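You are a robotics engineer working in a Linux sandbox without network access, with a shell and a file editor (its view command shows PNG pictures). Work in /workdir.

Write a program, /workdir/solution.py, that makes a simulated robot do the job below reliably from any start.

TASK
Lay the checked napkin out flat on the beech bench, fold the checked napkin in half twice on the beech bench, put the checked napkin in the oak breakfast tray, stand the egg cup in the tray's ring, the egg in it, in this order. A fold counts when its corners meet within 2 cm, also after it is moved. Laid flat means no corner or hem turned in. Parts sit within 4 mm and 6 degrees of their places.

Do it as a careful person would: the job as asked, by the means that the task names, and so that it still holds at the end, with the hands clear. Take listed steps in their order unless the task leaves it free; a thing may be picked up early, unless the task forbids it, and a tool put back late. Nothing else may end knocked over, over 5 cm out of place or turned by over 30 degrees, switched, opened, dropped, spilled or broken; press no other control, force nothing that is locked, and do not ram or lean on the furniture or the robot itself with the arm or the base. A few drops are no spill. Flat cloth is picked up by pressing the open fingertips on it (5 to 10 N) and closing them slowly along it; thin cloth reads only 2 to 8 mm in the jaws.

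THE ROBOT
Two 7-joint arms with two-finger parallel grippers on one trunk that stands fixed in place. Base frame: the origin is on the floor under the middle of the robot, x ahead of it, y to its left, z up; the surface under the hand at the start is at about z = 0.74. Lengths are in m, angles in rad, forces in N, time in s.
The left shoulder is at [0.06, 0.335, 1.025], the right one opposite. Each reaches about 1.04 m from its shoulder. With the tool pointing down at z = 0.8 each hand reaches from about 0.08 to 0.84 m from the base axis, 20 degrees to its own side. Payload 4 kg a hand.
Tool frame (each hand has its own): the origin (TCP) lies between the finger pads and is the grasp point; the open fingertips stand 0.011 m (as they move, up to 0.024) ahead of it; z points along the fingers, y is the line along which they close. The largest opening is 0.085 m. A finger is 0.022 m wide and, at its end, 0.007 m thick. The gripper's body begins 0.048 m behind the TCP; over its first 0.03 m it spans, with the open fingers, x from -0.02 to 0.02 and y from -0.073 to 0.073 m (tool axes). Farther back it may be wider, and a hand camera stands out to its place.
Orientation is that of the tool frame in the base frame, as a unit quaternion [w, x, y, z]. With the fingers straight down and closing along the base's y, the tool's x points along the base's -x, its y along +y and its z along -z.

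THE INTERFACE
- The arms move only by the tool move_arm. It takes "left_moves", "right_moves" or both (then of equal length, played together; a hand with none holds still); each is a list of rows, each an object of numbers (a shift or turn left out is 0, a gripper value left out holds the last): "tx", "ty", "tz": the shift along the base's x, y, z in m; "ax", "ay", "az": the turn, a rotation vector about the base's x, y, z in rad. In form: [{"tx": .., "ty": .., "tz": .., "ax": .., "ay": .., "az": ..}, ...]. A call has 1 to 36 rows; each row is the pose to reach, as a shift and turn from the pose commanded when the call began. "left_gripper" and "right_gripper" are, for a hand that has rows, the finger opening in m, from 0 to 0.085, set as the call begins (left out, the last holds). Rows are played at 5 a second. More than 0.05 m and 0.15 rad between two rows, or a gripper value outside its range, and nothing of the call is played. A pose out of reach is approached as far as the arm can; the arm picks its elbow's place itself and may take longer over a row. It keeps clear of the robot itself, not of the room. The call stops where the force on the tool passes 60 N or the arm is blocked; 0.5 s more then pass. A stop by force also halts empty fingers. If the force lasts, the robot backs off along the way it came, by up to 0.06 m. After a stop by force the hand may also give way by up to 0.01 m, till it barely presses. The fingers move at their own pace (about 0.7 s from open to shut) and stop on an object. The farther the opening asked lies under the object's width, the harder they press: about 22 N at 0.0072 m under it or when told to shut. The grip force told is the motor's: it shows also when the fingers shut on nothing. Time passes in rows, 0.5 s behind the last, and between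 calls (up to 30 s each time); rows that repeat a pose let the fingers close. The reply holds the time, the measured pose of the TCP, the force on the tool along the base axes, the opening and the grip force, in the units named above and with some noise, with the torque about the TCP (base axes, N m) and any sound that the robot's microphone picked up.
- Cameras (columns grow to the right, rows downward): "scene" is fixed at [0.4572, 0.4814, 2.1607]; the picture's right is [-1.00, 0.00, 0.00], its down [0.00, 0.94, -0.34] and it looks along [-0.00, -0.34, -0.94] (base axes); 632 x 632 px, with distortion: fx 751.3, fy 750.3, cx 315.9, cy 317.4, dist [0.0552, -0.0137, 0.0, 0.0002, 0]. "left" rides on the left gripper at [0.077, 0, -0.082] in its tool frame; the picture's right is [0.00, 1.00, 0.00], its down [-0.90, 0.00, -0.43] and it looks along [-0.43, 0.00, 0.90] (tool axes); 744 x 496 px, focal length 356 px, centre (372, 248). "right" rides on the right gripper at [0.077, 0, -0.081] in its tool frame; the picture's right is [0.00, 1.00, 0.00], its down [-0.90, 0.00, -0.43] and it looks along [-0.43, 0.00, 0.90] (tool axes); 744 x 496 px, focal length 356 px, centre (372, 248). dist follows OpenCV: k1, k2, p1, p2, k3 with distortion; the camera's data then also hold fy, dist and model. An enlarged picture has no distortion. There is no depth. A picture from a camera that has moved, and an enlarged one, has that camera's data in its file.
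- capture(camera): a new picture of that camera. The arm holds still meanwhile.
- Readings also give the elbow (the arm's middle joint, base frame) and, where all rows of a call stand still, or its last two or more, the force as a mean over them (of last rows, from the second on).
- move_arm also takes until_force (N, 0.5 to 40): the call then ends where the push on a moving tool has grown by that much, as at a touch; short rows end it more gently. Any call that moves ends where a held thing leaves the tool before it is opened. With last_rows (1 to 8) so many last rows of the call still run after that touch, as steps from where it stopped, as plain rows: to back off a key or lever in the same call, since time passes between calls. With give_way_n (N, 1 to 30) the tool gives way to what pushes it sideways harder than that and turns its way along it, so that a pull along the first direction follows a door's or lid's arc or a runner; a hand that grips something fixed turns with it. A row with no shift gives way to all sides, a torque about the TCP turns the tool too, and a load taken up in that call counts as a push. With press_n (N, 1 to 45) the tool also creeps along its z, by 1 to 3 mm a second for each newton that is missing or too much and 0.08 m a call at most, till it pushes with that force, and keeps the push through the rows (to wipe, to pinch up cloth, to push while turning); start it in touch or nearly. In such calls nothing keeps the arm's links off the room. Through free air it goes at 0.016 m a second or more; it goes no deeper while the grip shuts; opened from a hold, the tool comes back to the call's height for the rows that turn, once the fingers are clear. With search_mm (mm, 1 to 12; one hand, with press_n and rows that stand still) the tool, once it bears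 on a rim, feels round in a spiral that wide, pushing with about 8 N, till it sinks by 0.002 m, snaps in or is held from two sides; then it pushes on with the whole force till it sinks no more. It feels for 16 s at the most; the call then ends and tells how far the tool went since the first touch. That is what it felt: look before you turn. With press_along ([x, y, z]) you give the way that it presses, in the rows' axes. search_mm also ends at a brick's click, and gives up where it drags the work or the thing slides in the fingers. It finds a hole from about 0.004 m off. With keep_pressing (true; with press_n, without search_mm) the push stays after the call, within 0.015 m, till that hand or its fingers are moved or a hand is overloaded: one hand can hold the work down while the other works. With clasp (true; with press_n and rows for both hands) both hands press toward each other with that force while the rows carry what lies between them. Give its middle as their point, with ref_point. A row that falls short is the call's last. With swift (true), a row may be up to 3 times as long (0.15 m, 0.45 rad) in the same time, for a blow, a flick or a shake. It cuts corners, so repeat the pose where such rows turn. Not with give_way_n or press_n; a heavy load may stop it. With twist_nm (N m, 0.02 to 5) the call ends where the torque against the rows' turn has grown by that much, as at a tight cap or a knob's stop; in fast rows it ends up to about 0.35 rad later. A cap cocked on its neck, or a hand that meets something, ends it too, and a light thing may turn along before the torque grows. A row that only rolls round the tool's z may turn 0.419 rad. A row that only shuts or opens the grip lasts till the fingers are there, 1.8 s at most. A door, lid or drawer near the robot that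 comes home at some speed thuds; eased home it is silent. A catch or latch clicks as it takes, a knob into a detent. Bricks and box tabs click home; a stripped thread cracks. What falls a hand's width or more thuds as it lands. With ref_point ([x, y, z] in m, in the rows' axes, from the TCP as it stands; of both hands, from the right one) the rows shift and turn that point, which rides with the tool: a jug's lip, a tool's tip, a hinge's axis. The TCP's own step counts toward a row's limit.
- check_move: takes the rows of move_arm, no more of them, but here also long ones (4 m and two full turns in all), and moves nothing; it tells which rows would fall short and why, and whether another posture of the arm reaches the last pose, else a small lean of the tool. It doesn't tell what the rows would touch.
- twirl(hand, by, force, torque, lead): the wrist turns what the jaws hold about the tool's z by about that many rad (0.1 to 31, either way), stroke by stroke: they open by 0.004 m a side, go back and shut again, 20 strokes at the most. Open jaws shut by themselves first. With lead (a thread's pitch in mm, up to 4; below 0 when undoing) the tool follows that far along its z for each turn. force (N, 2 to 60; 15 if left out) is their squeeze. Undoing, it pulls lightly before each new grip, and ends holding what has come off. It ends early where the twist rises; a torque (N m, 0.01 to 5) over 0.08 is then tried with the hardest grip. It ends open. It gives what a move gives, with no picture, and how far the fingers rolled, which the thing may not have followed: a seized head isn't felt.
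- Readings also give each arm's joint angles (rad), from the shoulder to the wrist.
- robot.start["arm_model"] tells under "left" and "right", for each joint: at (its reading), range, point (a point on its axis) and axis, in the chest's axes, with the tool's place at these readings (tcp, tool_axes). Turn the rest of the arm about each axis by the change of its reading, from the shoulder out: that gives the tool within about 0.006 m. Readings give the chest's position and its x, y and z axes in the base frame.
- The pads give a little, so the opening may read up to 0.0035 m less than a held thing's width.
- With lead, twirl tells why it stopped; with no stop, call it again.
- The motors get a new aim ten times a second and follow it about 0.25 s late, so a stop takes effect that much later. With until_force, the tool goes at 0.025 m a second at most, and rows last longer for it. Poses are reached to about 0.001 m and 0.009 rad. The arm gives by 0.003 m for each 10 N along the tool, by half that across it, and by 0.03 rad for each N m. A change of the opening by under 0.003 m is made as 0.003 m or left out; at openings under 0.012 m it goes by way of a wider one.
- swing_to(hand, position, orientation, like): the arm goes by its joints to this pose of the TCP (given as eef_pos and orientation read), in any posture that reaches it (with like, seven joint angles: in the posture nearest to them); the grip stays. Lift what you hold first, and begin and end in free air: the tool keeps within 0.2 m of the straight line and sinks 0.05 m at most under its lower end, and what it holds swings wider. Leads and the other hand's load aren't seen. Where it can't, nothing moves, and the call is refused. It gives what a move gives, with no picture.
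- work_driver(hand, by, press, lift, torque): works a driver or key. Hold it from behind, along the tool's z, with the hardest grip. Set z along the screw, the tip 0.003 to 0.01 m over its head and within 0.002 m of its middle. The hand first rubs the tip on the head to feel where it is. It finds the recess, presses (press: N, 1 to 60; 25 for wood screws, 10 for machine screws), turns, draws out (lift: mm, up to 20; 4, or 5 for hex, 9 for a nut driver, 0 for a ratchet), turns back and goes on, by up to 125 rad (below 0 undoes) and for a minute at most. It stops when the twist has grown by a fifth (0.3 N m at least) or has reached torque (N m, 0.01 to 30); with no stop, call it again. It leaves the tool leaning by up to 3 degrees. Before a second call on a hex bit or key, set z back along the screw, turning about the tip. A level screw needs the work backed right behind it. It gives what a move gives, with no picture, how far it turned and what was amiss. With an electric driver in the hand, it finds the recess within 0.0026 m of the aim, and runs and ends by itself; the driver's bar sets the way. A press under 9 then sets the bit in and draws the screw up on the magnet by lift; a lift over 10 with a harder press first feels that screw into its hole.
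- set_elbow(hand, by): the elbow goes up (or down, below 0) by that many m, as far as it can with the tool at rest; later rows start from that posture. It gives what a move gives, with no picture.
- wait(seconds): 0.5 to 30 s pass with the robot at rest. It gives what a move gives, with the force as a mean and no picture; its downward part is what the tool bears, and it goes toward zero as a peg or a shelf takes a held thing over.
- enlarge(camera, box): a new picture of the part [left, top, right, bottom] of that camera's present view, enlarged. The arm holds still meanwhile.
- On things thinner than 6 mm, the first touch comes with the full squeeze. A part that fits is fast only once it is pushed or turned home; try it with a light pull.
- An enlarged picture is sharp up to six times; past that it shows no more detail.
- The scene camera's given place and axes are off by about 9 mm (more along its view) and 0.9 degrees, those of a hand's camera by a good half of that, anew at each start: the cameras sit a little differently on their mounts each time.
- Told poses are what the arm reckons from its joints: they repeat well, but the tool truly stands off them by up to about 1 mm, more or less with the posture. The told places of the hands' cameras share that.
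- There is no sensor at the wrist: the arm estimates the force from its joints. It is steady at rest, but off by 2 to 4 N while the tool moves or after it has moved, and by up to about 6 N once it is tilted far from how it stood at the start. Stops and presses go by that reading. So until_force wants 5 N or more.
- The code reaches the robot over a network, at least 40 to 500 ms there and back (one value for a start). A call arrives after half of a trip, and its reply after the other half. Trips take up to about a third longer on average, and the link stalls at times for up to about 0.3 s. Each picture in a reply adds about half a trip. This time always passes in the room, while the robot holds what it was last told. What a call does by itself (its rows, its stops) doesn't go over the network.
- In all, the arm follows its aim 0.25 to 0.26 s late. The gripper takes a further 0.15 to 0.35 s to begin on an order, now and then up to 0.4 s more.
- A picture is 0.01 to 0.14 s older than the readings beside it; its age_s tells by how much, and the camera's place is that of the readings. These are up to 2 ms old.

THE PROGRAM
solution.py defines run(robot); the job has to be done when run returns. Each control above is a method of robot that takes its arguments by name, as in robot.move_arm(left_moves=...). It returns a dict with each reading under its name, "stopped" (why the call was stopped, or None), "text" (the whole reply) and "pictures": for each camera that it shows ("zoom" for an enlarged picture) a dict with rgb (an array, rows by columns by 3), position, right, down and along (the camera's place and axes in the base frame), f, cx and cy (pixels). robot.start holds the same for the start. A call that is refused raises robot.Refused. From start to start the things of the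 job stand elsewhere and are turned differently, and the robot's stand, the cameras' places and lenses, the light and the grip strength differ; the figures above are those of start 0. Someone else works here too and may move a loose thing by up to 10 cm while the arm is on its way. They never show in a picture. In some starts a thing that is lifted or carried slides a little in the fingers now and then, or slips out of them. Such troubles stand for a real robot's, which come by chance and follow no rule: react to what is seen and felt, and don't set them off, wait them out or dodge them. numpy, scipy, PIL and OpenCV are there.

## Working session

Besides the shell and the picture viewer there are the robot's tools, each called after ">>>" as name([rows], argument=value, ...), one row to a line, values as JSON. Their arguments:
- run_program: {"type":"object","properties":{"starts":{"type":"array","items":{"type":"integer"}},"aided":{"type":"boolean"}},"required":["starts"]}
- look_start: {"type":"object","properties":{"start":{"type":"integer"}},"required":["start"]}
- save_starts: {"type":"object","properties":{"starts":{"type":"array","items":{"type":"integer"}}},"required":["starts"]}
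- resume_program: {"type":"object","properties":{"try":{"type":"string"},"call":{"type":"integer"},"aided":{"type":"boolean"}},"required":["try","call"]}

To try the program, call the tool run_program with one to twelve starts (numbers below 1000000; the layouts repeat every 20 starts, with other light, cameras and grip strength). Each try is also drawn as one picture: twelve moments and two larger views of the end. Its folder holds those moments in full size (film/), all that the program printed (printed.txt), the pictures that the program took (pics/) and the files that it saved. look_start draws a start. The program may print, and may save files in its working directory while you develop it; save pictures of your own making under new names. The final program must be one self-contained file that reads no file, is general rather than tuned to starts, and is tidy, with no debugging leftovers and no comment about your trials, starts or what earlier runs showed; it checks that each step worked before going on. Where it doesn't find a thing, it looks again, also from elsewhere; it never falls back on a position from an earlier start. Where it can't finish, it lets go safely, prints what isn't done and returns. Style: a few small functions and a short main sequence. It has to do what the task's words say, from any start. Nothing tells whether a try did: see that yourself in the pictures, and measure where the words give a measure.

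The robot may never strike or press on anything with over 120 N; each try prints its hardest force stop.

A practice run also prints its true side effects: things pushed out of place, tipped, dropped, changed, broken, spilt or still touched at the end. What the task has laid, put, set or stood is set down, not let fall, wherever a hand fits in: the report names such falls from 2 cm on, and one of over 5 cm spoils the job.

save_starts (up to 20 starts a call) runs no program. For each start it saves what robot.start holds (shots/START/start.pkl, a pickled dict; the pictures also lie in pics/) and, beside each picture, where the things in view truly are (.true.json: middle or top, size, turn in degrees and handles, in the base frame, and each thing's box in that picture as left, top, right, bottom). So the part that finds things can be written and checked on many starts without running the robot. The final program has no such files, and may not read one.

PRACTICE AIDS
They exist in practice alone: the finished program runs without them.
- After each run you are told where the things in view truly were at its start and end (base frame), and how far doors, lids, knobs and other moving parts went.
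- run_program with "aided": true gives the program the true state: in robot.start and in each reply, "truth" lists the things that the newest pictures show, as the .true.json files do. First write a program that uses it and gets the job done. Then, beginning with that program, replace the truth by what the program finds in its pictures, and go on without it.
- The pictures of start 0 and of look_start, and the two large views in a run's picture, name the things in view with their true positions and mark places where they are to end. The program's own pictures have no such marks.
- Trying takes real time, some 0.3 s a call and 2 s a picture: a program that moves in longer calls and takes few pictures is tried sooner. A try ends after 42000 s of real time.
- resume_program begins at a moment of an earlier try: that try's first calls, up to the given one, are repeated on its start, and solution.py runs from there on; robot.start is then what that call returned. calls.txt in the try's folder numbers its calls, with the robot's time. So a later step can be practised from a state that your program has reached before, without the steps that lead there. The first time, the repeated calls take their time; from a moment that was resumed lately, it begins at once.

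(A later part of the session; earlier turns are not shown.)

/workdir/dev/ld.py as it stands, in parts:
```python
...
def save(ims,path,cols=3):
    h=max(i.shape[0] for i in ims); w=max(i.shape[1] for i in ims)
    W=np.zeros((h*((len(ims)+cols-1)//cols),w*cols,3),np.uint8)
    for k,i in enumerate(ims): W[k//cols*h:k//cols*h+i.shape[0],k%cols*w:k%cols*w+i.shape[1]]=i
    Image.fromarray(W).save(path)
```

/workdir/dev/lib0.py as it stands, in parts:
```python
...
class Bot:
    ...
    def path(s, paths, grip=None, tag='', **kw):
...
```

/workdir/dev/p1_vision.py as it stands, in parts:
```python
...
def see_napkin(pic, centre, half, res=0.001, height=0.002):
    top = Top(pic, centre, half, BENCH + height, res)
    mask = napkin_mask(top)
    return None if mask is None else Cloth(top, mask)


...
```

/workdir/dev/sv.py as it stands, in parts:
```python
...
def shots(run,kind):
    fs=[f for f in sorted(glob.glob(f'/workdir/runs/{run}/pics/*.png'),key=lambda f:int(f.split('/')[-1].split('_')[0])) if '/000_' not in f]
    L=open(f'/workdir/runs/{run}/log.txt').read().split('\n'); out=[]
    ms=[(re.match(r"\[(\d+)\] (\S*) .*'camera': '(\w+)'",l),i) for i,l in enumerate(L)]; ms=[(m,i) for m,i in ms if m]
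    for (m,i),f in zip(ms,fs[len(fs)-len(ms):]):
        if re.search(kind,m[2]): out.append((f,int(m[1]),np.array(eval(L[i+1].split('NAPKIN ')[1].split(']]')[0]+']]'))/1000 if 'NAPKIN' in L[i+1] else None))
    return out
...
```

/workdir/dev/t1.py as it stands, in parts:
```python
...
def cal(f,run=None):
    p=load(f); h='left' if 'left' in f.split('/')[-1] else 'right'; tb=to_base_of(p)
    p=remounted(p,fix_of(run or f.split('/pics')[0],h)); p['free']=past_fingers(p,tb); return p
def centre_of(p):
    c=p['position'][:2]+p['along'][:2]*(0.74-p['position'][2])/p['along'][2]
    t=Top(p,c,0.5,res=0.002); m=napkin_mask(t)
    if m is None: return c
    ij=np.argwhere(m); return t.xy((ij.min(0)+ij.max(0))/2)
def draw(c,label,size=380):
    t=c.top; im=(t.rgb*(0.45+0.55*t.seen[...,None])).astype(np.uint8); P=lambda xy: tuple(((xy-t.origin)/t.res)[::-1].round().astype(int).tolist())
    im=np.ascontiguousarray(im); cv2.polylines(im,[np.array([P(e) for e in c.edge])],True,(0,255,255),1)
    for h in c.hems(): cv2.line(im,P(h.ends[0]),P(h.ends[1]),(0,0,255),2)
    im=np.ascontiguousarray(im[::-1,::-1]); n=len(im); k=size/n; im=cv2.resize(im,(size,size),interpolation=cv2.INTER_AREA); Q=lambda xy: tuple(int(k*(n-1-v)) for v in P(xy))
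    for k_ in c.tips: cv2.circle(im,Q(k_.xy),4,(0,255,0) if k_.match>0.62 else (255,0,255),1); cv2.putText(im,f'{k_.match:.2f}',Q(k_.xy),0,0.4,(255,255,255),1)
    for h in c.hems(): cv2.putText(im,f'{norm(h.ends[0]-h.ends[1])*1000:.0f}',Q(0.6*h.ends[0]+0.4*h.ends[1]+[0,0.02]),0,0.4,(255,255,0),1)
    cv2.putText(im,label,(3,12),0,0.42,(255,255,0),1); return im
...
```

>>> run_program(starts=[160,162,164,166,172,177,161,163,165,169,174,179], aided=true)

```text
start 160: the program ran to its end; ended at 565 s after 253 calls; force stops 0; side effects: none; picture: runs/250_start160/film.png
truly, at the start (base frame, m): checked napkin middle [0.657, -0.38, 0.758], its own corners [[0.707, -0.352, 0.74], [0.75, -0.432, 0.742], [0.629, -0.442, 0.74], [0.566, -0.247, 0.741]], 27% lying open; beech bench top [0.685, 0.14, 0.74], turned -90.0 degrees; oak breakfast tray top [0.543, 0.32, 0.746], turned -90.0 degrees; egg cup middle [0.405, -0.385, 0.771], turned 0.0 degrees; boiled egg middle [0.405, -0.295, 0.777], turned 0.0 degrees; oak breakfast tray middle [0.505, 0.32, 0.751], turned -90.0 degrees; egg board middle [0.405, -0.34, 0.752], turned 0.0 degrees
truly, at the end (base frame, m): checked napkin middle [0.534, 0.323, 0.749], its own corners [[0.442, 0.235, 0.747], [0.442, 0.24, 0.75], [0.444, 0.235, 0.747], [0.442, 0.238, 0.747]], 26% lying open; beech bench top [0.685, 0.14, 0.74], turned -90.0 degrees; oak breakfast tray top [0.543, 0.32, 0.746], turned -90.0 degrees; egg cup middle [0.388, 0.377, 0.767], turned 48.0 degrees; boiled egg middle [0.388, 0.376, 0.794], turned 61.0 degrees; egg board middle [0.405, -0.34, 0.752], turned 0.0 degrees; oak breakfast tray middle [0.505, 0.32, 0.751], turned -90.0 degrees
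[10] t=20 seen 0.28    corner
[36] t=92 seen 0.63    hem
[52] t=129 seen 0.99 m0.68 [375 373 371 374] h0.90 | 0.99 [370 371 371 375] 0.75 extent [188 296] 0.98
[72] t=169 FOLD1 [8, 9]
jut 16
pred 6
lap 18
[88] t=205 seen 0.25 extent [206 209] 0.8
folding the napkin: the second fold is not true
[96] t=218 seen 0.26    corner
[122] t=288 seen 0.63    hem
[138] t=327 seen 0.98 m0.76 [370 363 372 362] h0.58 | 0.96 [368 360 371 367] 0.753    smooth
[147] t=347 seen 0.99 m0.73 [374 375 372 372] h0.88 | 0.98 [370 369 371 376] 0.747 ~r extent [188 298] 1.0
[168] t=394 FOLD1 [4, 7]
jut 17
pred 0
lap 17
[184] t=430 seen 0.26 extent [194 195] 0.95
[200] t=461 seen 0.25 extent [189 191] 0.97
[200] t=461 TRAY [6]
~r

start 162: the program ran to its end; ended at 902 s after 325 calls; force stops 0; side effects: none; picture: runs/250_start162/film.png
truly, at the start (base frame, m): checked napkin middle [0.558, -0.334, 0.759], its own corners [[0.585, -0.296, 0.741], [0.645, -0.387, 0.741], [0.528, -0.406, 0.741], [0.434, -0.224, 0.741]], 27% lying open; beech bench top [0.585, 0.19, 0.74], turned -90.0 degrees; oak breakfast tray top [0.443, 0.37, 0.746], turned -90.0 degrees; egg cup middle [0.307, -0.345, 0.771], turned 163.0 degrees; boiled egg middle [0.314, -0.263, 0.777], turned 2.0 degrees; oak breakfast tray middle [0.405, 0.37, 0.751], turned -90.0 degrees; egg board middle [0.315, -0.308, 0.752], turned 2.0 degrees
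truly, at the end (base frame, m): checked napkin middle [0.439, -0.023, 0.744], its own corners [[0.352, -0.109, 0.741], [0.354, -0.129, 0.749], [0.359, -0.107, 0.771], [0.351, -0.105, 0.741]], 25% lying open; beech bench top [0.585, 0.19, 0.74], turned -90.0 degrees; oak breakfast tray top [0.443, 0.368, 0.746], turned -90.0 degrees; egg cup middle [0.307, -0.345, 0.771], turned 163.0 degrees; boiled egg middle [0.314, -0.263, 0.777], turned 2.0 degrees; oak breakfast tray middle [0.405, 0.368, 0.751], turned -90.0 degrees; egg board middle [0.315, -0.308, 0.752], turned 2.0 degrees
[6] t=14 seen 0.27   [15] ['open_out', 'draw_out', 'go'] stopped in row 21 (right hand): the held thing left the tool; the comm []
   corner
spreading the napkin: stopped in row 21 (right hand): the held thing left the tool; the commanded pose is now the measured one
[23] t=54 seen 0.23    corner
[63] t=179 seen 0.39    corner
[101] t=305 seen 0.36    corner
[127] t=383 seen 0.75    hem
[143] t=424 seen 0.98 m0.54 [376 358 361 371] h-0.79 | 0.95 [360 360 357 373] 0.756    smooth
[150] t=444 seen 1.00 m0.49 [372 368 370 379] h-0.94 | 0.98 [370 367 360 368] 0.756    smooth
[157] t=464 seen 1.00 m0.57 [372 369 368 378] h-0.96 | 0.98 [369 365 360 368] 0.756    hem
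[173] t=505 seen 0.96 m0.05 [354 348 365 376] h-0.78 | 0.96 [368 364 359 339] 0.76    smooth
[182] t=529 seen 0.99 m0.67 [366 371 367 379] h-0.73 | 0.97 [372 364 359 363] 0.756    smooth
[191] t=550 seen 0.99 m0.64 [366 372 367 378] h-0.78 | 0.97 [372 365 361 364] 0.756    hem
[207] t=595 seen 0.98 m0.18 [368 367 375 369] h-0.96 | 0.97 [371 370 357 365] 0.759    smooth
[214] t=613 seen 1.00 m0.35 [369 370 370 377] h-0.66 | 0.98 [374 368 368 366] 0.755    smooth
[221] t=631 seen 1.00 m0.08 [369 372 377 376] h-0.67 | 0.99 [375 370 368 365] 0.755    turn
~r [235] t=670 seen 0.86    hem
[251] t=710 seen 0.99 m0.03 [374 367 363 364] h0.48 | 0.97 [364 369 362 368] 0.755    hem
[267] t=753 seen 0.96 m0.11 [376 367 364 352] h0.51 | 0.93 [364 366 351 367] 0.755    smooth
[274] t=772 seen 1.00 m0.73 [371 374 377 374] h0.87 | 0.98 [370 366 372 376] 0.75    smooth
[281] t=790 seen 1.01 m0.89 [383 374 377 376] h0.83 | 1.0 [372 374 373 374] 0.747 ~l extent [191 301] 0.98
[302] t=847 FOLD1 [4, 14]
jut 13
pred 11
lap 13
~l [319] t=890 seen 0.24 extent [220 215] 0.72
folding the napkin: the second fold is not true
END time limit

start 164: the program ran to its end; ended at 901 s after 382 calls; force stops 0; side effects: napkin is still touched; picture: runs/250_start164/film.png
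truly, at the start (base frame, m): checked napkin middle [0.65, -0.148, 0.761], its own corners [[0.682, -0.119, 0.741], [0.749, -0.198, 0.747], [0.635, -0.221, 0.764], [0.526, -0.049, 0.743]], 21% lying open; beech bench top [0.685, 0.29, 0.74], turned -90.0 degrees; oak breakfast tray top [0.543, 0.47, 0.746], turned -90.0 degrees; egg cup middle [0.408, -0.234, 0.771], turned -5.0 degrees; boiled egg middle [0.366, -0.156, 0.777], turned -52.0 degrees; egg board middle [0.411, -0.189, 0.752], turned -5.0 degrees; oak breakfast tray middle [0.505, 0.47, 0.751], turned -90.0 degrees
truly, at the end (base frame, m): checked napkin middle [0.632, 0.037, 0.746], its own corners [[0.528, 0.133, 0.741], [0.483, 0.14, 0.746], [0.689, -0.162, 0.755], [0.675, -0.149, 0.754]], 37% lying open; beech bench top [0.685, 0.29, 0.74], turned -90.0 degrees; oak breakfast tray top [0.543, 0.47, 0.746], turned -90.0 degrees; egg cup middle [0.408, -0.234, 0.771], turned -5.0 degrees; boiled egg middle [0.366, -0.156, 0.777], turned -52.0 degrees; oak breakfast tray middle [0.505, 0.47, 0.751], turned -90.0 degrees; egg board middle [0.411, -0.189, 0.752], turned -5.0 degrees
~r [7] t=14 seen 0.22    corner
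[39] t=103 seen 0.63    hem
[55] t=139 seen 0.98 m0.86 [373 367 375 366] h0.89 | 0.97 [368 365 367 375] 0.749 extent [194 300] 0.96
[75] t=180 FOLD1 [3, 10]
jut 14
pred -1
lap 14
[91] t=215 seen 0.25 extent [198 200] 0.88
folding the napkin: the second fold is not true
~l [100] t=231 seen 0.26    corner
[132] t=317 seen 0.60    hem
[148] t=353 seen 0.96 m0.61 [372 374 372 320] h-0.98 | 0.94 [319 369 369 371] 0.755    smooth
[155] t=372 seen 1.00 m0.88 [371 373 370 369] h0.92 | 0.99 [367 367 370 372] 0.749 extent [190 298] 0.99
[175] t=408 FOLD1 [7, 11]
jut 19
pred -7
lap 27
[191] t=443 seen 0.26 extent [200 201] 0.89
folding the napkin: the second fold is not true
~l [200] t=458 seen 0.28    corner
[232] t=551 seen 0.64    hem
[248] t=589 seen 0.91 | 0.89 [368 357 371 310] 0.77    hem
[264] t=625 seen 0.91 m0.20 [372 372 322 363] h-0.19 | 0.88 [370 367 329 289] 0.762    hem
~r [281] t=666 seen 0.99 m0.82 [368 376 371 375] h0.85 | 0.97 [368 371 367 371] 0.753 extent [188 300] 1.0
[301] t=702 FOLD1 [1, 16]
jut 19
pred -12
lap 25
[317] t=737 seen 0.26 extent [197 197] 0.95
[331] t=761 seen 0.25 extent [196 195] 0.92
folding the napkin: the second fold is not true
~l [340] t=777 seen 0.27    corner
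[378] t=891 seen 0.38    corner
END time limit

start 166: the program ran to its end; ended at 490 s after 223 calls; force stops 0; side effects: none; picture: runs/250_start166/film.png
truly, at the start (base frame, m): checked napkin middle [0.569, -0.203, 0.758], its own corners [[0.611, -0.163, 0.741], [0.642, -0.275, 0.743], [0.555, -0.325, 0.741], [0.473, -0.061, 0.741]], 26% lying open; beech bench top [0.585, 0.24, 0.74], turned -90.0 degrees; oak breakfast tray top [0.443, 0.42, 0.746], turned -90.0 degrees; egg cup middle [0.315, -0.285, 0.771], turned 0.0 degrees; boiled egg middle [0.315, -0.195, 0.777], turned 0.0 degrees; oak breakfast tray middle [0.405, 0.42, 0.751], turned -90.0 degrees; egg board middle [0.315, -0.24, 0.752], turned 0.0 degrees
truly, at the end (base frame, m): checked napkin middle [0.442, 0.42, 0.748], its own corners [[0.358, 0.327, 0.747], [0.353, 0.326, 0.748], [0.354, 0.328, 0.749], [0.36, 0.327, 0.747]], 26% lying open; beech bench top [0.585, 0.24, 0.74], turned -90.0 degrees; oak breakfast tray top [0.443, 0.42, 0.746], turned -90.0 degrees; egg cup middle [0.288, 0.474, 0.767], turned 99.0 degrees; boiled egg middle [0.288, 0.474, 0.794], turned 105.0 degrees; oak breakfast tray middle [0.405, 0.42, 0.751], turned -90.0 degrees; egg board middle [0.315, -0.24, 0.752], turned 0.0 degrees
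[6] t=13 seen 0.26   [15] ['open_out', 'draw_out', 'go'] stopped in row 21 (right hand): the held thing left the tool; the comm []
   corner
spreading the napkin: stopped in row 21 (right hand): the held thing left the tool; the commanded pose is now the measured one
[23] t=51 seen 0.34    corner
[49] t=127 seen 0.63    hem
[65] t=164 seen 0.95 m0.67 [364 351 371 365] h0.88 | 0.93 [351 362 366 371] 0.757    smooth
[72] t=182 seen 0.99 m0.85 [373 373 366 373] h0.93 | 0.99 [373 371 373 367] 0.748 ~l match 0.75
extent [189 297] 0.98
[93] t=230 FOLD1 [5, 6]
jut 19
pred -3
lap 14
[109] t=269 seen 0.25 extent [188 190] 0.99
~l match 0.71
[126] t=304 seen 0.25 extent [190 186] 1.01
[126] t=304 TRAY [7]
match 0.65
placing the egg: the egg is not where it was
placing the egg: the egg is not where it was
~l placing the egg: the egg is not where it was
~l placing the egg: the egg is not where it was
~l placing the egg: the egg is not where it was
~l placing the egg: the egg is not where it was
Stopped, as the egg would not go into the egg cup. Not done: the egg in the cup.

start 172: the program ran to its end; ended at 903 s after 336 calls; force stops 0; side effects: none; picture: runs/250_start172/film.png
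truly, at the start (base frame, m): checked napkin middle [0.633, -0.38, 0.761], its own corners [[0.654, -0.326, 0.74], [0.74, -0.392, 0.741], [0.658, -0.467, 0.747], [0.494, -0.309, 0.741]], 23% lying open; beech bench top [0.635, 0.14, 0.74], turned -90.0 degrees; oak breakfast tray top [0.493, 0.32, 0.746], turned -90.0 degrees; egg cup middle [0.331, -0.392, 0.771], turned 78.0 degrees; boiled egg middle [0.352, -0.294, 0.777], turned 6.0 degrees; egg board middle [0.357, -0.338, 0.752], turned 6.0 degrees; oak breakfast tray middle [0.455, 0.32, 0.751], turned -90.0 degrees
truly, at the end (base frame, m): checked napkin middle [0.6, -0.078, 0.746], its own corners [[0.677, -0.328, 0.75], [0.522, -0.037, 0.756], [0.539, 0.043, 0.757], [0.429, -0.087, 0.741]], 46% lying open; beech bench top [0.635, 0.14, 0.74], turned -90.0 degrees; oak breakfast tray top [0.493, 0.32, 0.746], turned -90.0 degrees; egg cup middle [0.331, -0.392, 0.771], turned 78.0 degrees; boiled egg middle [0.352, -0.294, 0.777], turned 6.0 degrees; oak breakfast tray middle [0.455, 0.32, 0.751], turned -90.0 degrees
~l [7] t=14 seen 0.23    corner
[45] t=123 seen 0.37    corner
spreading the napkin: a pinch took no cloth
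[73] t=189 seen 0.34    corner
[111] t=305 seen 0.57    hem
[127] t=340 seen 0.76    hem
[143] t=377 seen 0.98 | 0.97 [372 339 330 373] 0.752    hem
[159] t=414 seen 0.99 | 0.98 [374 342 337 370] 0.751    ear
[168] t=435 seen 0.89 m0.02 [352 328 359 366] h-0.81 | 0.88 [361 317 317 355] 0.753    turn
[181] t=467 seen 0.83    corner
[207] t=538 seen 0.67    corner
[245] t=651 seen 0.70    hem
[261] t=685 seen 0.89 | 0.87 [353 319 325 333] 0.765    corner
[299] t=789 seen 0.69    corner
END time limit

start 177: the program ran to its end; ended at 768 s after 319 calls; force stops 0; side effects: none; picture: runs/250_start177/film.png
truly, at the start (base frame, m): checked napkin middle [0.702, -0.287, 0.762], its own corners [[0.747, -0.261, 0.741], [0.788, -0.345, 0.765], [0.657, -0.343, 0.747], [0.614, -0.151, 0.741]], 21% lying open; beech bench top [0.685, 0.19, 0.74], turned -90.0 degrees; oak breakfast tray top [0.543, 0.37, 0.746], turned -90.0 degrees; egg cup middle [0.381, -0.349, 0.771], turned -11.0 degrees; boiled egg middle [0.398, -0.261, 0.777], turned -11.0 degrees; oak breakfast tray middle [0.505, 0.37, 0.751], turned -90.0 degrees; egg board middle [0.389, -0.305, 0.752], turned -11.0 degrees
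truly, at the end (base frame, m): checked napkin middle [0.541, 0.368, 0.749], its own corners [[0.456, 0.274, 0.749], [0.459, 0.273, 0.747], [0.458, 0.274, 0.747], [0.456, 0.272, 0.748]], 26% lying open; beech bench top [0.685, 0.19, 0.74], turned -90.0 degrees; oak breakfast tray top [0.543, 0.368, 0.746], turned -90.0 degrees; egg cup middle [0.388, 0.423, 0.767], turned 40.0 degrees; boiled egg middle [0.388, 0.423, 0.794], turned 66.0 degrees; oak breakfast tray middle [0.505, 0.368, 0.751], turned -90.0 degrees; egg board middle [0.389, -0.305, 0.752], turned -11.0 degrees
folding the napkin: the napkin is not in sight
[24] t=45 seen 0.21    corner
[58] t=147 seen 0.42    corner
[96] t=269 seen 0.56    corner
[122] t=341 seen 0.60    hem
[138] t=378 seen 0.98 m0.89 [370 367 371 377] h0.82 | 0.97 [374 371 364 365] 0.749    smooth
[145] t=394 seen 0.99 m0.92 [371 375 376 373] h0.88 | 0.98 [371 371 372 369] 0.749    smooth
[154] t=415 seen 1.00 m0.89 [374 374 378 377] h0.90 | 0.97 [372 371 372 369] 0.749    ear
[165] t=444 seen 0.99 m0.85 [372 376 378 380] h0.89 | 0.98 [372 368 373 369] 0.748    ear
~l [177] t=476 seen 0.99 m0.84 [372 375 378 376] h0.87 | 0.98 [371 369 372 369] 0.749    turn
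[190] t=505 seen 0.85    hem
[206] t=541 seen 0.98 m0.87 [369 360 371 373] h0.87 | 0.97 [373 371 358 369] 0.752    smooth
[213] t=559 seen 1.00 m0.88 [369 376 374 373] h0.91 | 0.99 [374 372 373 368] 0.746 ~l extent [188 301] 1.0
[234] t=604 FOLD1 [2, 6]
jut 8
pred -4
lap 15
~l [251] t=642 seen 0.26 extent [192 194] 0.97
match 0.73
[267] t=673 seen 0.25 extent [189 191] 0.98
[267] t=673 TRAY [4]

start 161: the program ran to its end; ended at 619 s after 276 calls; force stops 0; side effects: none; picture: runs/250_start161/film.png
truly, at the start (base frame, m): checked napkin middle [0.663, -0.198, 0.757], its own corners [[0.692, -0.161, 0.741], [0.765, -0.231, 0.741], [0.7, -0.305, 0.741], [0.517, -0.113, 0.741]], 31% lying open; beech bench top [0.685, 0.24, 0.74], turned -90.0 degrees; oak breakfast tray top [0.543, 0.42, 0.746], turned -90.0 degrees; egg cup middle [0.369, -0.265, 0.771], turned -38.0 degrees; boiled egg middle [0.369, -0.183, 0.777], turned 56.0 degrees; egg board middle [0.415, -0.24, 0.752], turned 0.0 degrees; oak breakfast tray middle [0.505, 0.42, 0.751], turned -90.0 degrees
truly, at the end (base frame, m): checked napkin middle [0.544, 0.428, 0.749], its own corners [[0.459, 0.334, 0.747], [0.464, 0.339, 0.75], [0.457, 0.331, 0.748], [0.456, 0.333, 0.748]], 26% lying open; beech bench top [0.685, 0.24, 0.74], turned -90.0 degrees; oak breakfast tray top [0.543, 0.42, 0.746], turned -90.0 degrees; egg cup middle [0.387, 0.475, 0.767], turned 46.0 degrees; boiled egg middle [0.387, 0.475, 0.794], turned 138.0 degrees; oak breakfast tray middle [0.505, 0.42, 0.751], turned -90.0 degrees; egg board middle [0.415, -0.24, 0.752], turned 0.0 degrees
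[6] t=12 seen 0.32    corner
[32] t=77 seen 0.60    hem
[48] t=114 seen 0.82    corner
[87] t=234 seen 0.61    hem
[103] t=269 seen 0.82    hem
[119] t=304 seen 0.86 m0.16 [363 333 349 358] h-0.82    hem
[135] t=339 seen 0.92 m0.45 [357 360 345 376] h-0.55 | 0.91 [353 339 373 316] 0.769    turn
[148] t=369 seen 0.82    hem
[164] t=406 seen 0.96 m0.86 [370 353 375 367] h0.90 | 0.94 [353 371 363 370] 0.756    smooth
[171] t=422 seen 1.01 m0.90 [377 378 373 375] h0.93 | 0.99 [376 369 373 375] 0.748 extent [191 302] 0.98
[191] t=464 FOLD1 [6, 9]
jut 20
pred 6
lap 18
[207] t=501 seen 0.25 extent [192 191] 0.94
~l [224] t=530 seen 0.25 extent [186 187] 1.02
[224] t=530 TRAY [11]
match 0.68

start 163: the program ran to its end; ended at 384 s after 191 calls; force stops 0; side effects: none; picture: runs/250_start163/film.png
truly, at the start (base frame, m): checked napkin middle [0.678, -0.306, 0.758], its own corners [[0.712, -0.262, 0.74], [0.785, -0.334, 0.745], [0.676, -0.399, 0.741], [0.541, -0.22, 0.741]], 28% lying open; beech bench top [0.685, 0.19, 0.74], turned -90.0 degrees; oak breakfast tray top [0.543, 0.37, 0.746], turned -90.0 degrees; egg cup middle [0.37, -0.343, 0.771], turned -147.0 degrees; boiled egg middle [0.401, -0.243, 0.777], turned 5.0 degrees; egg board middle [0.405, -0.288, 0.752], turned 5.0 degrees; oak breakfast tray middle [0.505, 0.37, 0.751], turned -90.0 degrees
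truly, at the end (base frame, m): checked napkin middle [0.54, 0.368, 0.748], its own corners [[0.456, 0.276, 0.747], [0.451, 0.273, 0.748], [0.448, 0.278, 0.749], [0.454, 0.278, 0.747]], 26% lying open; beech bench top [0.685, 0.19, 0.74], turned -90.0 degrees; oak breakfast tray top [0.543, 0.369, 0.746], turned -90.0 degrees; egg cup middle [0.386, 0.422, 0.767], turned -66.0 degrees; boiled egg middle [0.386, 0.422, 0.794], turned 81.0 degrees; oak breakfast tray middle [0.505, 0.369, 0.751], turned -90.0 degrees; egg board middle [0.406, -0.288, 0.752], turned 5.0 degrees
[6] t=11 seen 0.29    corner
~r [33] t=83 seen 0.52    hem
[49] t=116 seen 0.89 | 0.89 [360 361 295 371] 0.772    hem
[65] t=150 seen 0.95 m0.62 [373 375 366 338] h0.66 | 0.95 [376 371 340 367] 0.757    smooth
[72] t=166 seen 0.99 m0.82 [370 371 373 370] h0.88 | 0.99 [373 369 370 375] 0.748 extent [190 300] 0.98
[92] t=205 FOLD1 [5, 7]
jut 12
pred 5
lap 19
~l [109] t=238 seen 0.25 extent [193 191] 0.97
[123] t=264 seen 0.25 extent [191 187] 0.98
[139] t=299 seen 0.25 extent [195 185] 0.98
[139] t=299 TRAY [8]
match 0.74

start 165: the program ran to its end; ended at 901 s after 365 calls; force stops 0; side effects: napkin is still touched; picture: runs/250_start165/film.png
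truly, at the start (base frame, m): checked napkin middle [0.669, -0.277, 0.758], its own corners [[0.713, -0.242, 0.741], [0.757, -0.342, 0.742], [0.645, -0.37, 0.741], [0.58, -0.162, 0.741]], 27% lying open; beech bench top [0.685, 0.19, 0.74], turned -90.0 degrees; oak breakfast tray top [0.543, 0.37, 0.746], turned -90.0 degrees; egg cup middle [0.398, -0.35, 0.771], turned -8.0 degrees; boiled egg middle [0.411, -0.261, 0.777], turned -8.0 degrees; oak breakfast tray middle [0.505, 0.37, 0.751], turned -90.0 degrees; egg board middle [0.404, -0.305, 0.752], turned -8.0 degrees
truly, at the end (base frame, m): checked napkin middle [0.637, 0.111, 1.03], its own corners [[0.686, 0.074, 0.959], [0.702, 0.112, 0.798], [0.631, 0.09, 0.935], [0.627, 0.07, 1.234]], 13% lying open; beech bench top [0.685, 0.19, 0.74], turned -90.0 degrees; oak breakfast tray top [0.543, 0.37, 0.746], turned -90.0 degrees; egg cup middle [0.398, -0.35, 0.771], turned -8.0 degrees; boiled egg middle [0.411, -0.261, 0.777], turned -8.0 degrees; oak breakfast tray middle [0.505, 0.37, 0.751], turned -90.0 degrees
[6] t=12 seen 0.27    corner
[32] t=79 seen 0.53    hem
[48] t=112 seen 0.97 m0.79 [369 358 372 369] h0.82 | 0.95 [355 367 367 368] 0.752    smooth
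[55] t=128 seen 0.99 m0.90 [371 373 368 373] h0.87 | 0.98 [368 370 372 365] 0.752 extent [188 300] 0.98
[75] t=163 FOLD1 [5, 7]
jut 17
pred 3
lap 4
~l [94] t=200 seen 0.36 extent [209 337] 0.71
folding the napkin: the second fold is not true
[102] t=212 seen 0.38    corner
[140] t=322 seen 0.33    corner
spreading the napkin: the napkin slipped
[167] t=394 seen 0.27    corner
[195] t=467 seen 0.44    corner
[233] t=585 seen 0.51    hem
[249] t=620 seen 0.79    hem
[265] t=658 seen 0.99 m0.79 [376 363 371 373] h-0.93 | 0.96 [370 370 362 373] 0.756    smooth
[272] t=673 seen 1.00 m0.92 [376 375 376 372] h0.86 | 0.99 [369 373 371 372] 0.748 extent [189 299] 1.0
[292] t=712 FOLD1 [2, 30]
jut 16
pred 9
lap 26
~l [309] t=746 seen 0.25 extent [191 194] 0.95
folding the napkin: the second fold is not true
[317] t=758 seen 0.26    corner
[356] t=878 seen 0.42    corner
END time limit

start 169: the program ran to its end; ended at 901 s after 318 calls; force stops 0; side effects: napkin is still touched; picture: runs/250_start169/film.png
truly, at the start (base frame, m): checked napkin middle [0.645, -0.366, 0.758], its own corners [[0.687, -0.33, 0.741], [0.738, -0.405, 0.743], [0.624, -0.445, 0.74], [0.543, -0.239, 0.741]], 31% lying open; beech bench top [0.635, 0.09, 0.74], turned -90.0 degrees; oak breakfast tray top [0.493, 0.27, 0.746], turned -90.0 degrees; egg cup middle [0.345, -0.441, 0.771], turned 4.0 degrees; boiled egg middle [0.344, -0.361, 0.777], turned -2.0 degrees; egg board middle [0.343, -0.406, 0.752], turned -2.0 degrees; oak breakfast tray middle [0.455, 0.27, 0.751], turned -90.0 degrees
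truly, at the end (base frame, m): checked napkin middle [0.513, -0.079, 0.742], its own corners [[0.322, -0.259, 0.744], [0.697, -0.236, 0.741], [0.694, 0.079, 0.74], [0.363, 0.081, 0.744]], 88% lying open; beech bench top [0.635, 0.09, 0.74], turned -90.0 degrees; oak breakfast tray top [0.493, 0.27, 0.746], turned -90.0 degrees; egg cup middle [0.345, -0.441, 0.771], turned 4.0 degrees; boiled egg middle [0.344, -0.361, 0.777], turned -2.0 degrees; oak breakfast tray middle [0.455, 0.27, 0.751], turned -90.0 degrees; egg board middle [0.343, -0.406, 0.752], turned -2.0 degrees
~r ~l [8] t=27 seen 0.32    corner
[34] t=102 seen 0.49    corner
[66] t=203 seen 0.52    corner
[104] t=324 seen 0.50    corner
[142] t=440 seen 0.62    hem
[158] t=480 seen 0.82    corner
[190] t=575 seen 0.61    hem
[206] t=615 seen 0.98 | 0.97 [339 374 369 341] 0.752    ear
[215] t=638 seen 0.99 | 0.98 [340 374 369 340] 0.75    ear
[224] t=662 seen 0.99 | 0.98 [340 374 369 340] 0.75    turn
[237] t=693 seen 0.80    hem
[253] t=733 seen 0.92 m0.80 [344 369 375 356] h-0.34 | 0.91 [346 369 371 322] 0.768    smooth
[260] t=752 seen 0.94 m0.85 [342 373 374 370] h-0.37 | 0.94 [344 372 369 334] 0.762    smooth
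[267] t=771 seen 0.93 m0.85 [337 373 373 372] h-0.40 | 0.92 [338 370 370 335] 0.759    hem
[283] t=811 seen 0.89 m0.63 [342 370 362 361] h-0.11 | 0.88 [310 372 361 362] 0.758    smooth
[290] t=831 seen 0.92 m0.54 [344 372 365 366] h-0.26 | 0.9 [311 373 365 366] 0.76    hem
[306] t=870 seen 0.91 m0.77 [340 374 370 366] h-0.35 | 0.91 [338 375 368 330] 0.758    smooth
[313] t=889 seen 0.92 m0.39 [342 374 371 370] h-0.23 | 0.91 [342 375 368 333] 0.76    turn
END time limit

start 174: the program ran to its end; ended at 900 s after 362 calls; force stops 0; side effects: napkin is still touched; picture: runs/250_start174/film.png
truly, at the start (base frame, m): checked napkin middle [0.579, -0.349, 0.758], its own corners [[0.608, -0.276, 0.745], [0.68, -0.346, 0.743], [0.608, -0.473, 0.741], [0.411, -0.302, 0.741]], 30% lying open; beech bench top [0.585, 0.19, 0.74], turned -90.0 degrees; oak breakfast tray top [0.443, 0.37, 0.746], turned -90.0 degrees; egg cup middle [0.299, -0.333, 0.771], turned -8.0 degrees; boiled egg middle [0.312, -0.244, 0.777], turned -8.0 degrees; egg board middle [0.305, -0.289, 0.752], turned -8.0 degrees; oak breakfast tray middle [0.405, 0.37, 0.751], turned -90.0 degrees
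truly, at the end (base frame, m): checked napkin middle [0.509, 0.017, 0.743], its own corners [[0.69, 0.158, 0.74], [0.683, -0.084, 0.741], [0.341, -0.18, 0.752], [0.322, 0.188, 0.741]], 85% lying open; beech bench top [0.585, 0.19, 0.74], turned -90.0 degrees; oak breakfast tray top [0.443, 0.37, 0.746], turned -90.0 degrees; egg cup middle [0.299, -0.333, 0.771], turned -8.0 degrees; boiled egg middle [0.312, -0.244, 0.777], turned -8.0 degrees; oak breakfast tray middle [0.405, 0.37, 0.751], turned -90.0 degrees; egg board middle [0.305, -0.289, 0.752], turned -8.0 degrees
~l [7] t=14 seen 0.30    corner
[33] t=78 seen 0.61    hem
~r [50] t=116 seen 0.98 m0.61 [368 364 376 372] h0.86 | 0.96 [365 367 369 374] 0.754 extent [187 294] 0.99
[70] t=158 FOLD1 [4, 16]
jut 18
pred 5
lap 7
~l [89] t=197 seen 0.35 extent [205 328] 0.73
folding the napkin: the second fold is not true
[99] t=214 seen 0.36    corner
spreading the napkin: a pinch took no cloth
[140] t=334 seen 0.43    corner
[172] t=421 seen 0.26    corner
[210] t=530 seen 0.49    hem
[226] t=566 seen 0.47    corner
[259] t=660 seen 0.62    hem
[275] t=695 seen 0.97 m0.12 [376 371 374 332] h0.10 | 0.96 [364 318 359 366] 0.755    ear
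[284] t=716 seen 0.98 m0.10 [375 371 374 343] h0.28 | 0.97 [367 332 358 365] 0.753    smooth
[293] t=735 seen 0.99 m0.16 [376 370 373 353] h0.08 | 0.98 [368 344 359 365] 0.755    ear
[304] t=760 seen 0.99 | 0.98 [369 342 347 367] 0.754    hem
[320] t=798 seen 0.97 m0.06 [361 373 356 377] h0.58 | 0.97 [353 354 357 369] 0.753    ear
[329] t=819 seen 0.98 m0.27 [365 373 355 378] h0.60 | 0.97 [353 357 359 369] 0.753    ear
[338] t=840 seen 0.98 m0.25 [366 373 355 378] h0.59 | 0.97 [353 357 359 369] 0.753    turn
[351] t=873 seen 0.84    hem
END time limit

start 179: the program ran to its end; ended at 904 s after 309 calls; force stops 0; side effects: napkin is still touched; picture: runs/250_start179/film.png
truly, at the start (base frame, m): checked napkin middle [0.681, -0.225, 0.757], its own corners [[0.708, -0.175, 0.74], [0.768, -0.281, 0.754], [0.668, -0.316, 0.741], [0.555, -0.125, 0.742]], 30% lying open; beech bench top [0.685, 0.29, 0.74], turned -90.0 degrees; oak breakfast tray top [0.543, 0.47, 0.746], turned -90.0 degrees; egg cup middle [0.37, -0.221, 0.771], turned 134.0 degrees; boiled egg middle [0.414, -0.144, 0.777], turned 1.0 degrees; egg board middle [0.415, -0.189, 0.752], turned 1.0 degrees; oak breakfast tray middle [0.505, 0.47, 0.751], turned -90.0 degrees
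truly, at the end (base frame, m): checked napkin middle [0.632, 0.089, 1.063], its own corners [[0.645, 0.078, 0.976], [0.702, 0.089, 0.846], [0.621, 0.082, 0.969], [0.614, 0.063, 1.226]], 14% lying open; beech bench top [0.685, 0.29, 0.74], turned -90.0 degrees; oak breakfast tray top [0.543, 0.47, 0.746], turned -90.0 degrees; egg cup middle [0.37, -0.221, 0.771], turned 134.0 degrees; boiled egg middle [0.414, -0.144, 0.777], turned 1.0 degrees; oak breakfast tray middle [0.505, 0.47, 0.751], turned -90.0 degrees
~r [7] t=14 seen 0.31    corner
spreading the napkin: a pinch took no cloth
[41] t=107 seen 0.43    corner
[79] t=219 seen 0.47    corner
[117] t=327 seen 0.53    hem
[133] t=361 seen 0.85    corner
[171] t=475 seen 0.62    corner
[209] t=595 seen 0.34   [241] ['pinch', 'lift', 'go'] stopped in row 3 (left hand): the held thing left the tool; the comman []
   corner
spreading the napkin: stopped in row 3 (left hand): the held thing left the tool; the commanded pose is now the measured one
[251] t=722 seen 0.41    corner
[289] t=840 seen 0.59    corner
END time limit
```

```bash
cd /workdir/dev; SZ=330 python3 sv.py 5 0.15 'see_square' 250_start160 250_start162 250_start164 250_start165 250_start174 250_start161 250_start163 250_start166 250_start177; cat t21.py; for r in 160 162 164 165 174; do echo $r; grep -A1 -E "see_square|put_in_tray>survey" ../runs/250_start$r/log.txt | grep NAPKIN | uniq | head -8; done
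```

```text
import sys,re,numpy as np
L=open(f'/workdir/runs/{sys.argv[1]}/log.txt').read().split('\n'); c=int(sys.argv[4]) if len(sys.argv)>4 else 1
for a,b in zip(L,L[1:]):
    m=re.match(r'\[(\d+)\] (\S*)',a)
    if m and int(sys.argv[2])<=int(m[1])<=int(sys.argv[3]) and 'NAPKIN' in b and 'look' not in m[2]:
        K=np.array(eval(b.split('NAPKIN ')[1].split(']]')[0]+']]')); d=np.linalg.norm(K-K[c],axis=1).round().astype(int)
        print(m[1],m[2][:22],K[c].tolist(),np.delete(d,c).tolist(),b.split()[-1])
160
162
164
165
174Traceback (most recent call last):
  File "/workdir/dev/sv.py", line 22, in <module>
    save(ims,'/tmp/a.png',cols)
    ~~~~^^^^^^^^^^^^^^^^^^^^^^^
  File "/workdir/dev/ld.py", line 9, in save
    h=max(i.shape[0] for i in ims); w=max(i.shape[1] for i in ims)
ValueError: max() iterable argument is empty
```

View /tmp/a.png

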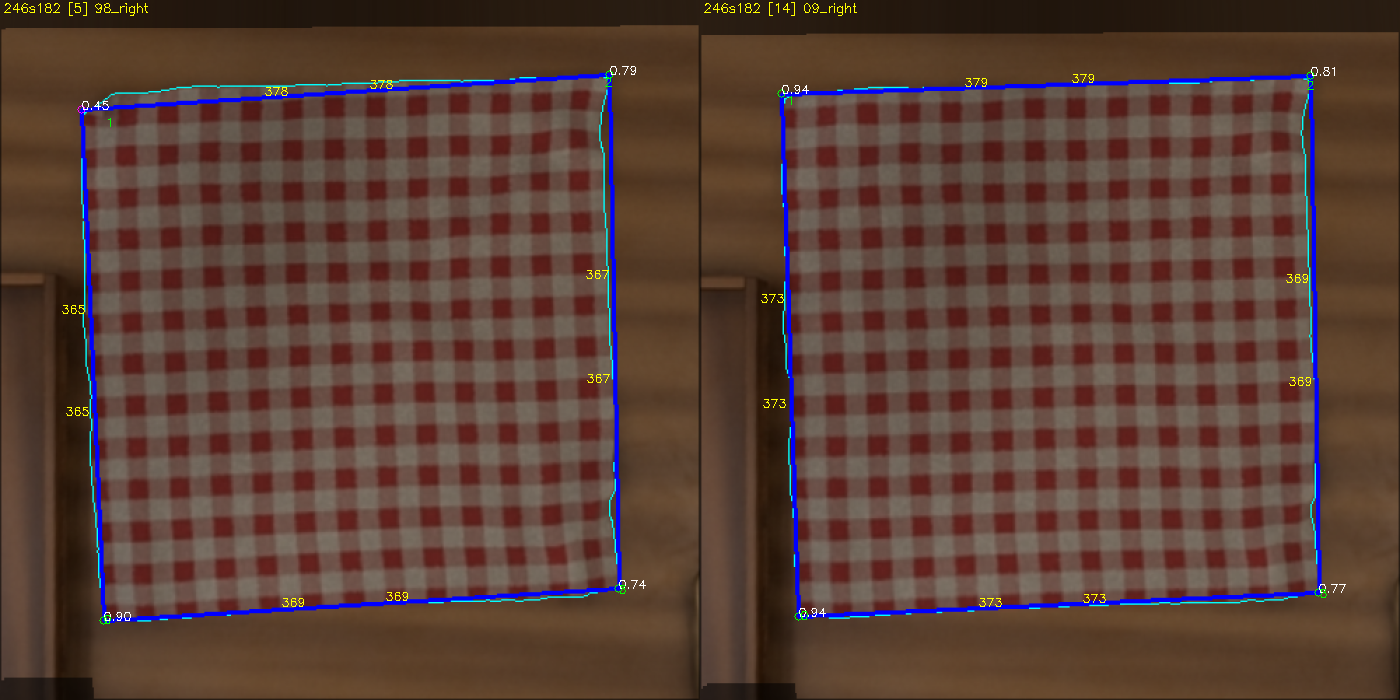

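```bash
cd /workdir/dev; cat > sn.py <<'E'
"""sn.py cols half batch start:n,n ..."""
import sys; sys.path.insert(0,'/workdir/dev')
from sv import *
cols,half=int(sys.argv[1]),float(sys.argv[2]); ims=[]; SZ=int(os.environ.get('SZ',300))
for a in sys.argv[4:]:
    s,ns=a.split(':'); run=f'{sys.argv[3]}_start{s}'; ns=list(map(int,ns.split(',')))
    for f,n,K in shots(run,''):
        if n not in ns and not (n+1 in ns and 0): continue
        p=cal(f); c=see_napkin(p,centre_of(p),half,height=float(os.environ.get('H',0.002)))
        if not c: continue
        im=draw(c,f"{s} [{n}] {f[-12:-4]}",SZ)
        if K is not None:
            print(s,n,(K*1000).round().astype(int).tolist())
            for j,k in enumerate(K): cv2.putText(im,str(j),tuple(int(SZ*(1-v/(2*half)))+d for v,d in zip((k[:2]-c.top.origin)[::-1],(-3,4))),0,0.4,(0,255,0),1)
        ims.append(im)
save(ims,'/tmp/a.png',cols)
E
H=0.008 SZ=380 python3 sn.py 4 0.19 250 160:88,184 162:318 164:91,191,317,331 165:93,308 174:88 161:207 166:109
```

```text
160 88 [[451, -145, 742], [455, -167, 741], [457, -168, 741], [452, -145, 741]]
160 184 [[448, -166, 741], [448, -161, 745], [452, -157, 741], [450, -151, 741]]
162 318 [[352, -109, 741], [354, -129, 749], [359, -107, 771], [351, -105, 741]]
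164 91 [[447, -3, 741], [443, -10, 750], [444, -15, 751], [450, 0, 741]]
164 191 [[445, -27, 748], [453, -19, 746], [450, -15, 741], [449, -16, 747]]
164 317 [[449, -4, 741], [451, -7, 741], [442, -24, 741], [444, -10, 751]]
164 331 [[448, 3, 741], [449, 1, 741], [439, -11, 742], [440, 8, 753]]
165 308 [[482, -121, 758], [463, -129, 741], [464, -130, 741], [464, -136, 742]]
161 207 [[457, -59, 741], [460, -65, 743], [450, -71, 741], [454, -59, 742]]
166 109 [[347, -50, 741], [344, -62, 741], [348, -61, 742], [351, -47, 741]]
```

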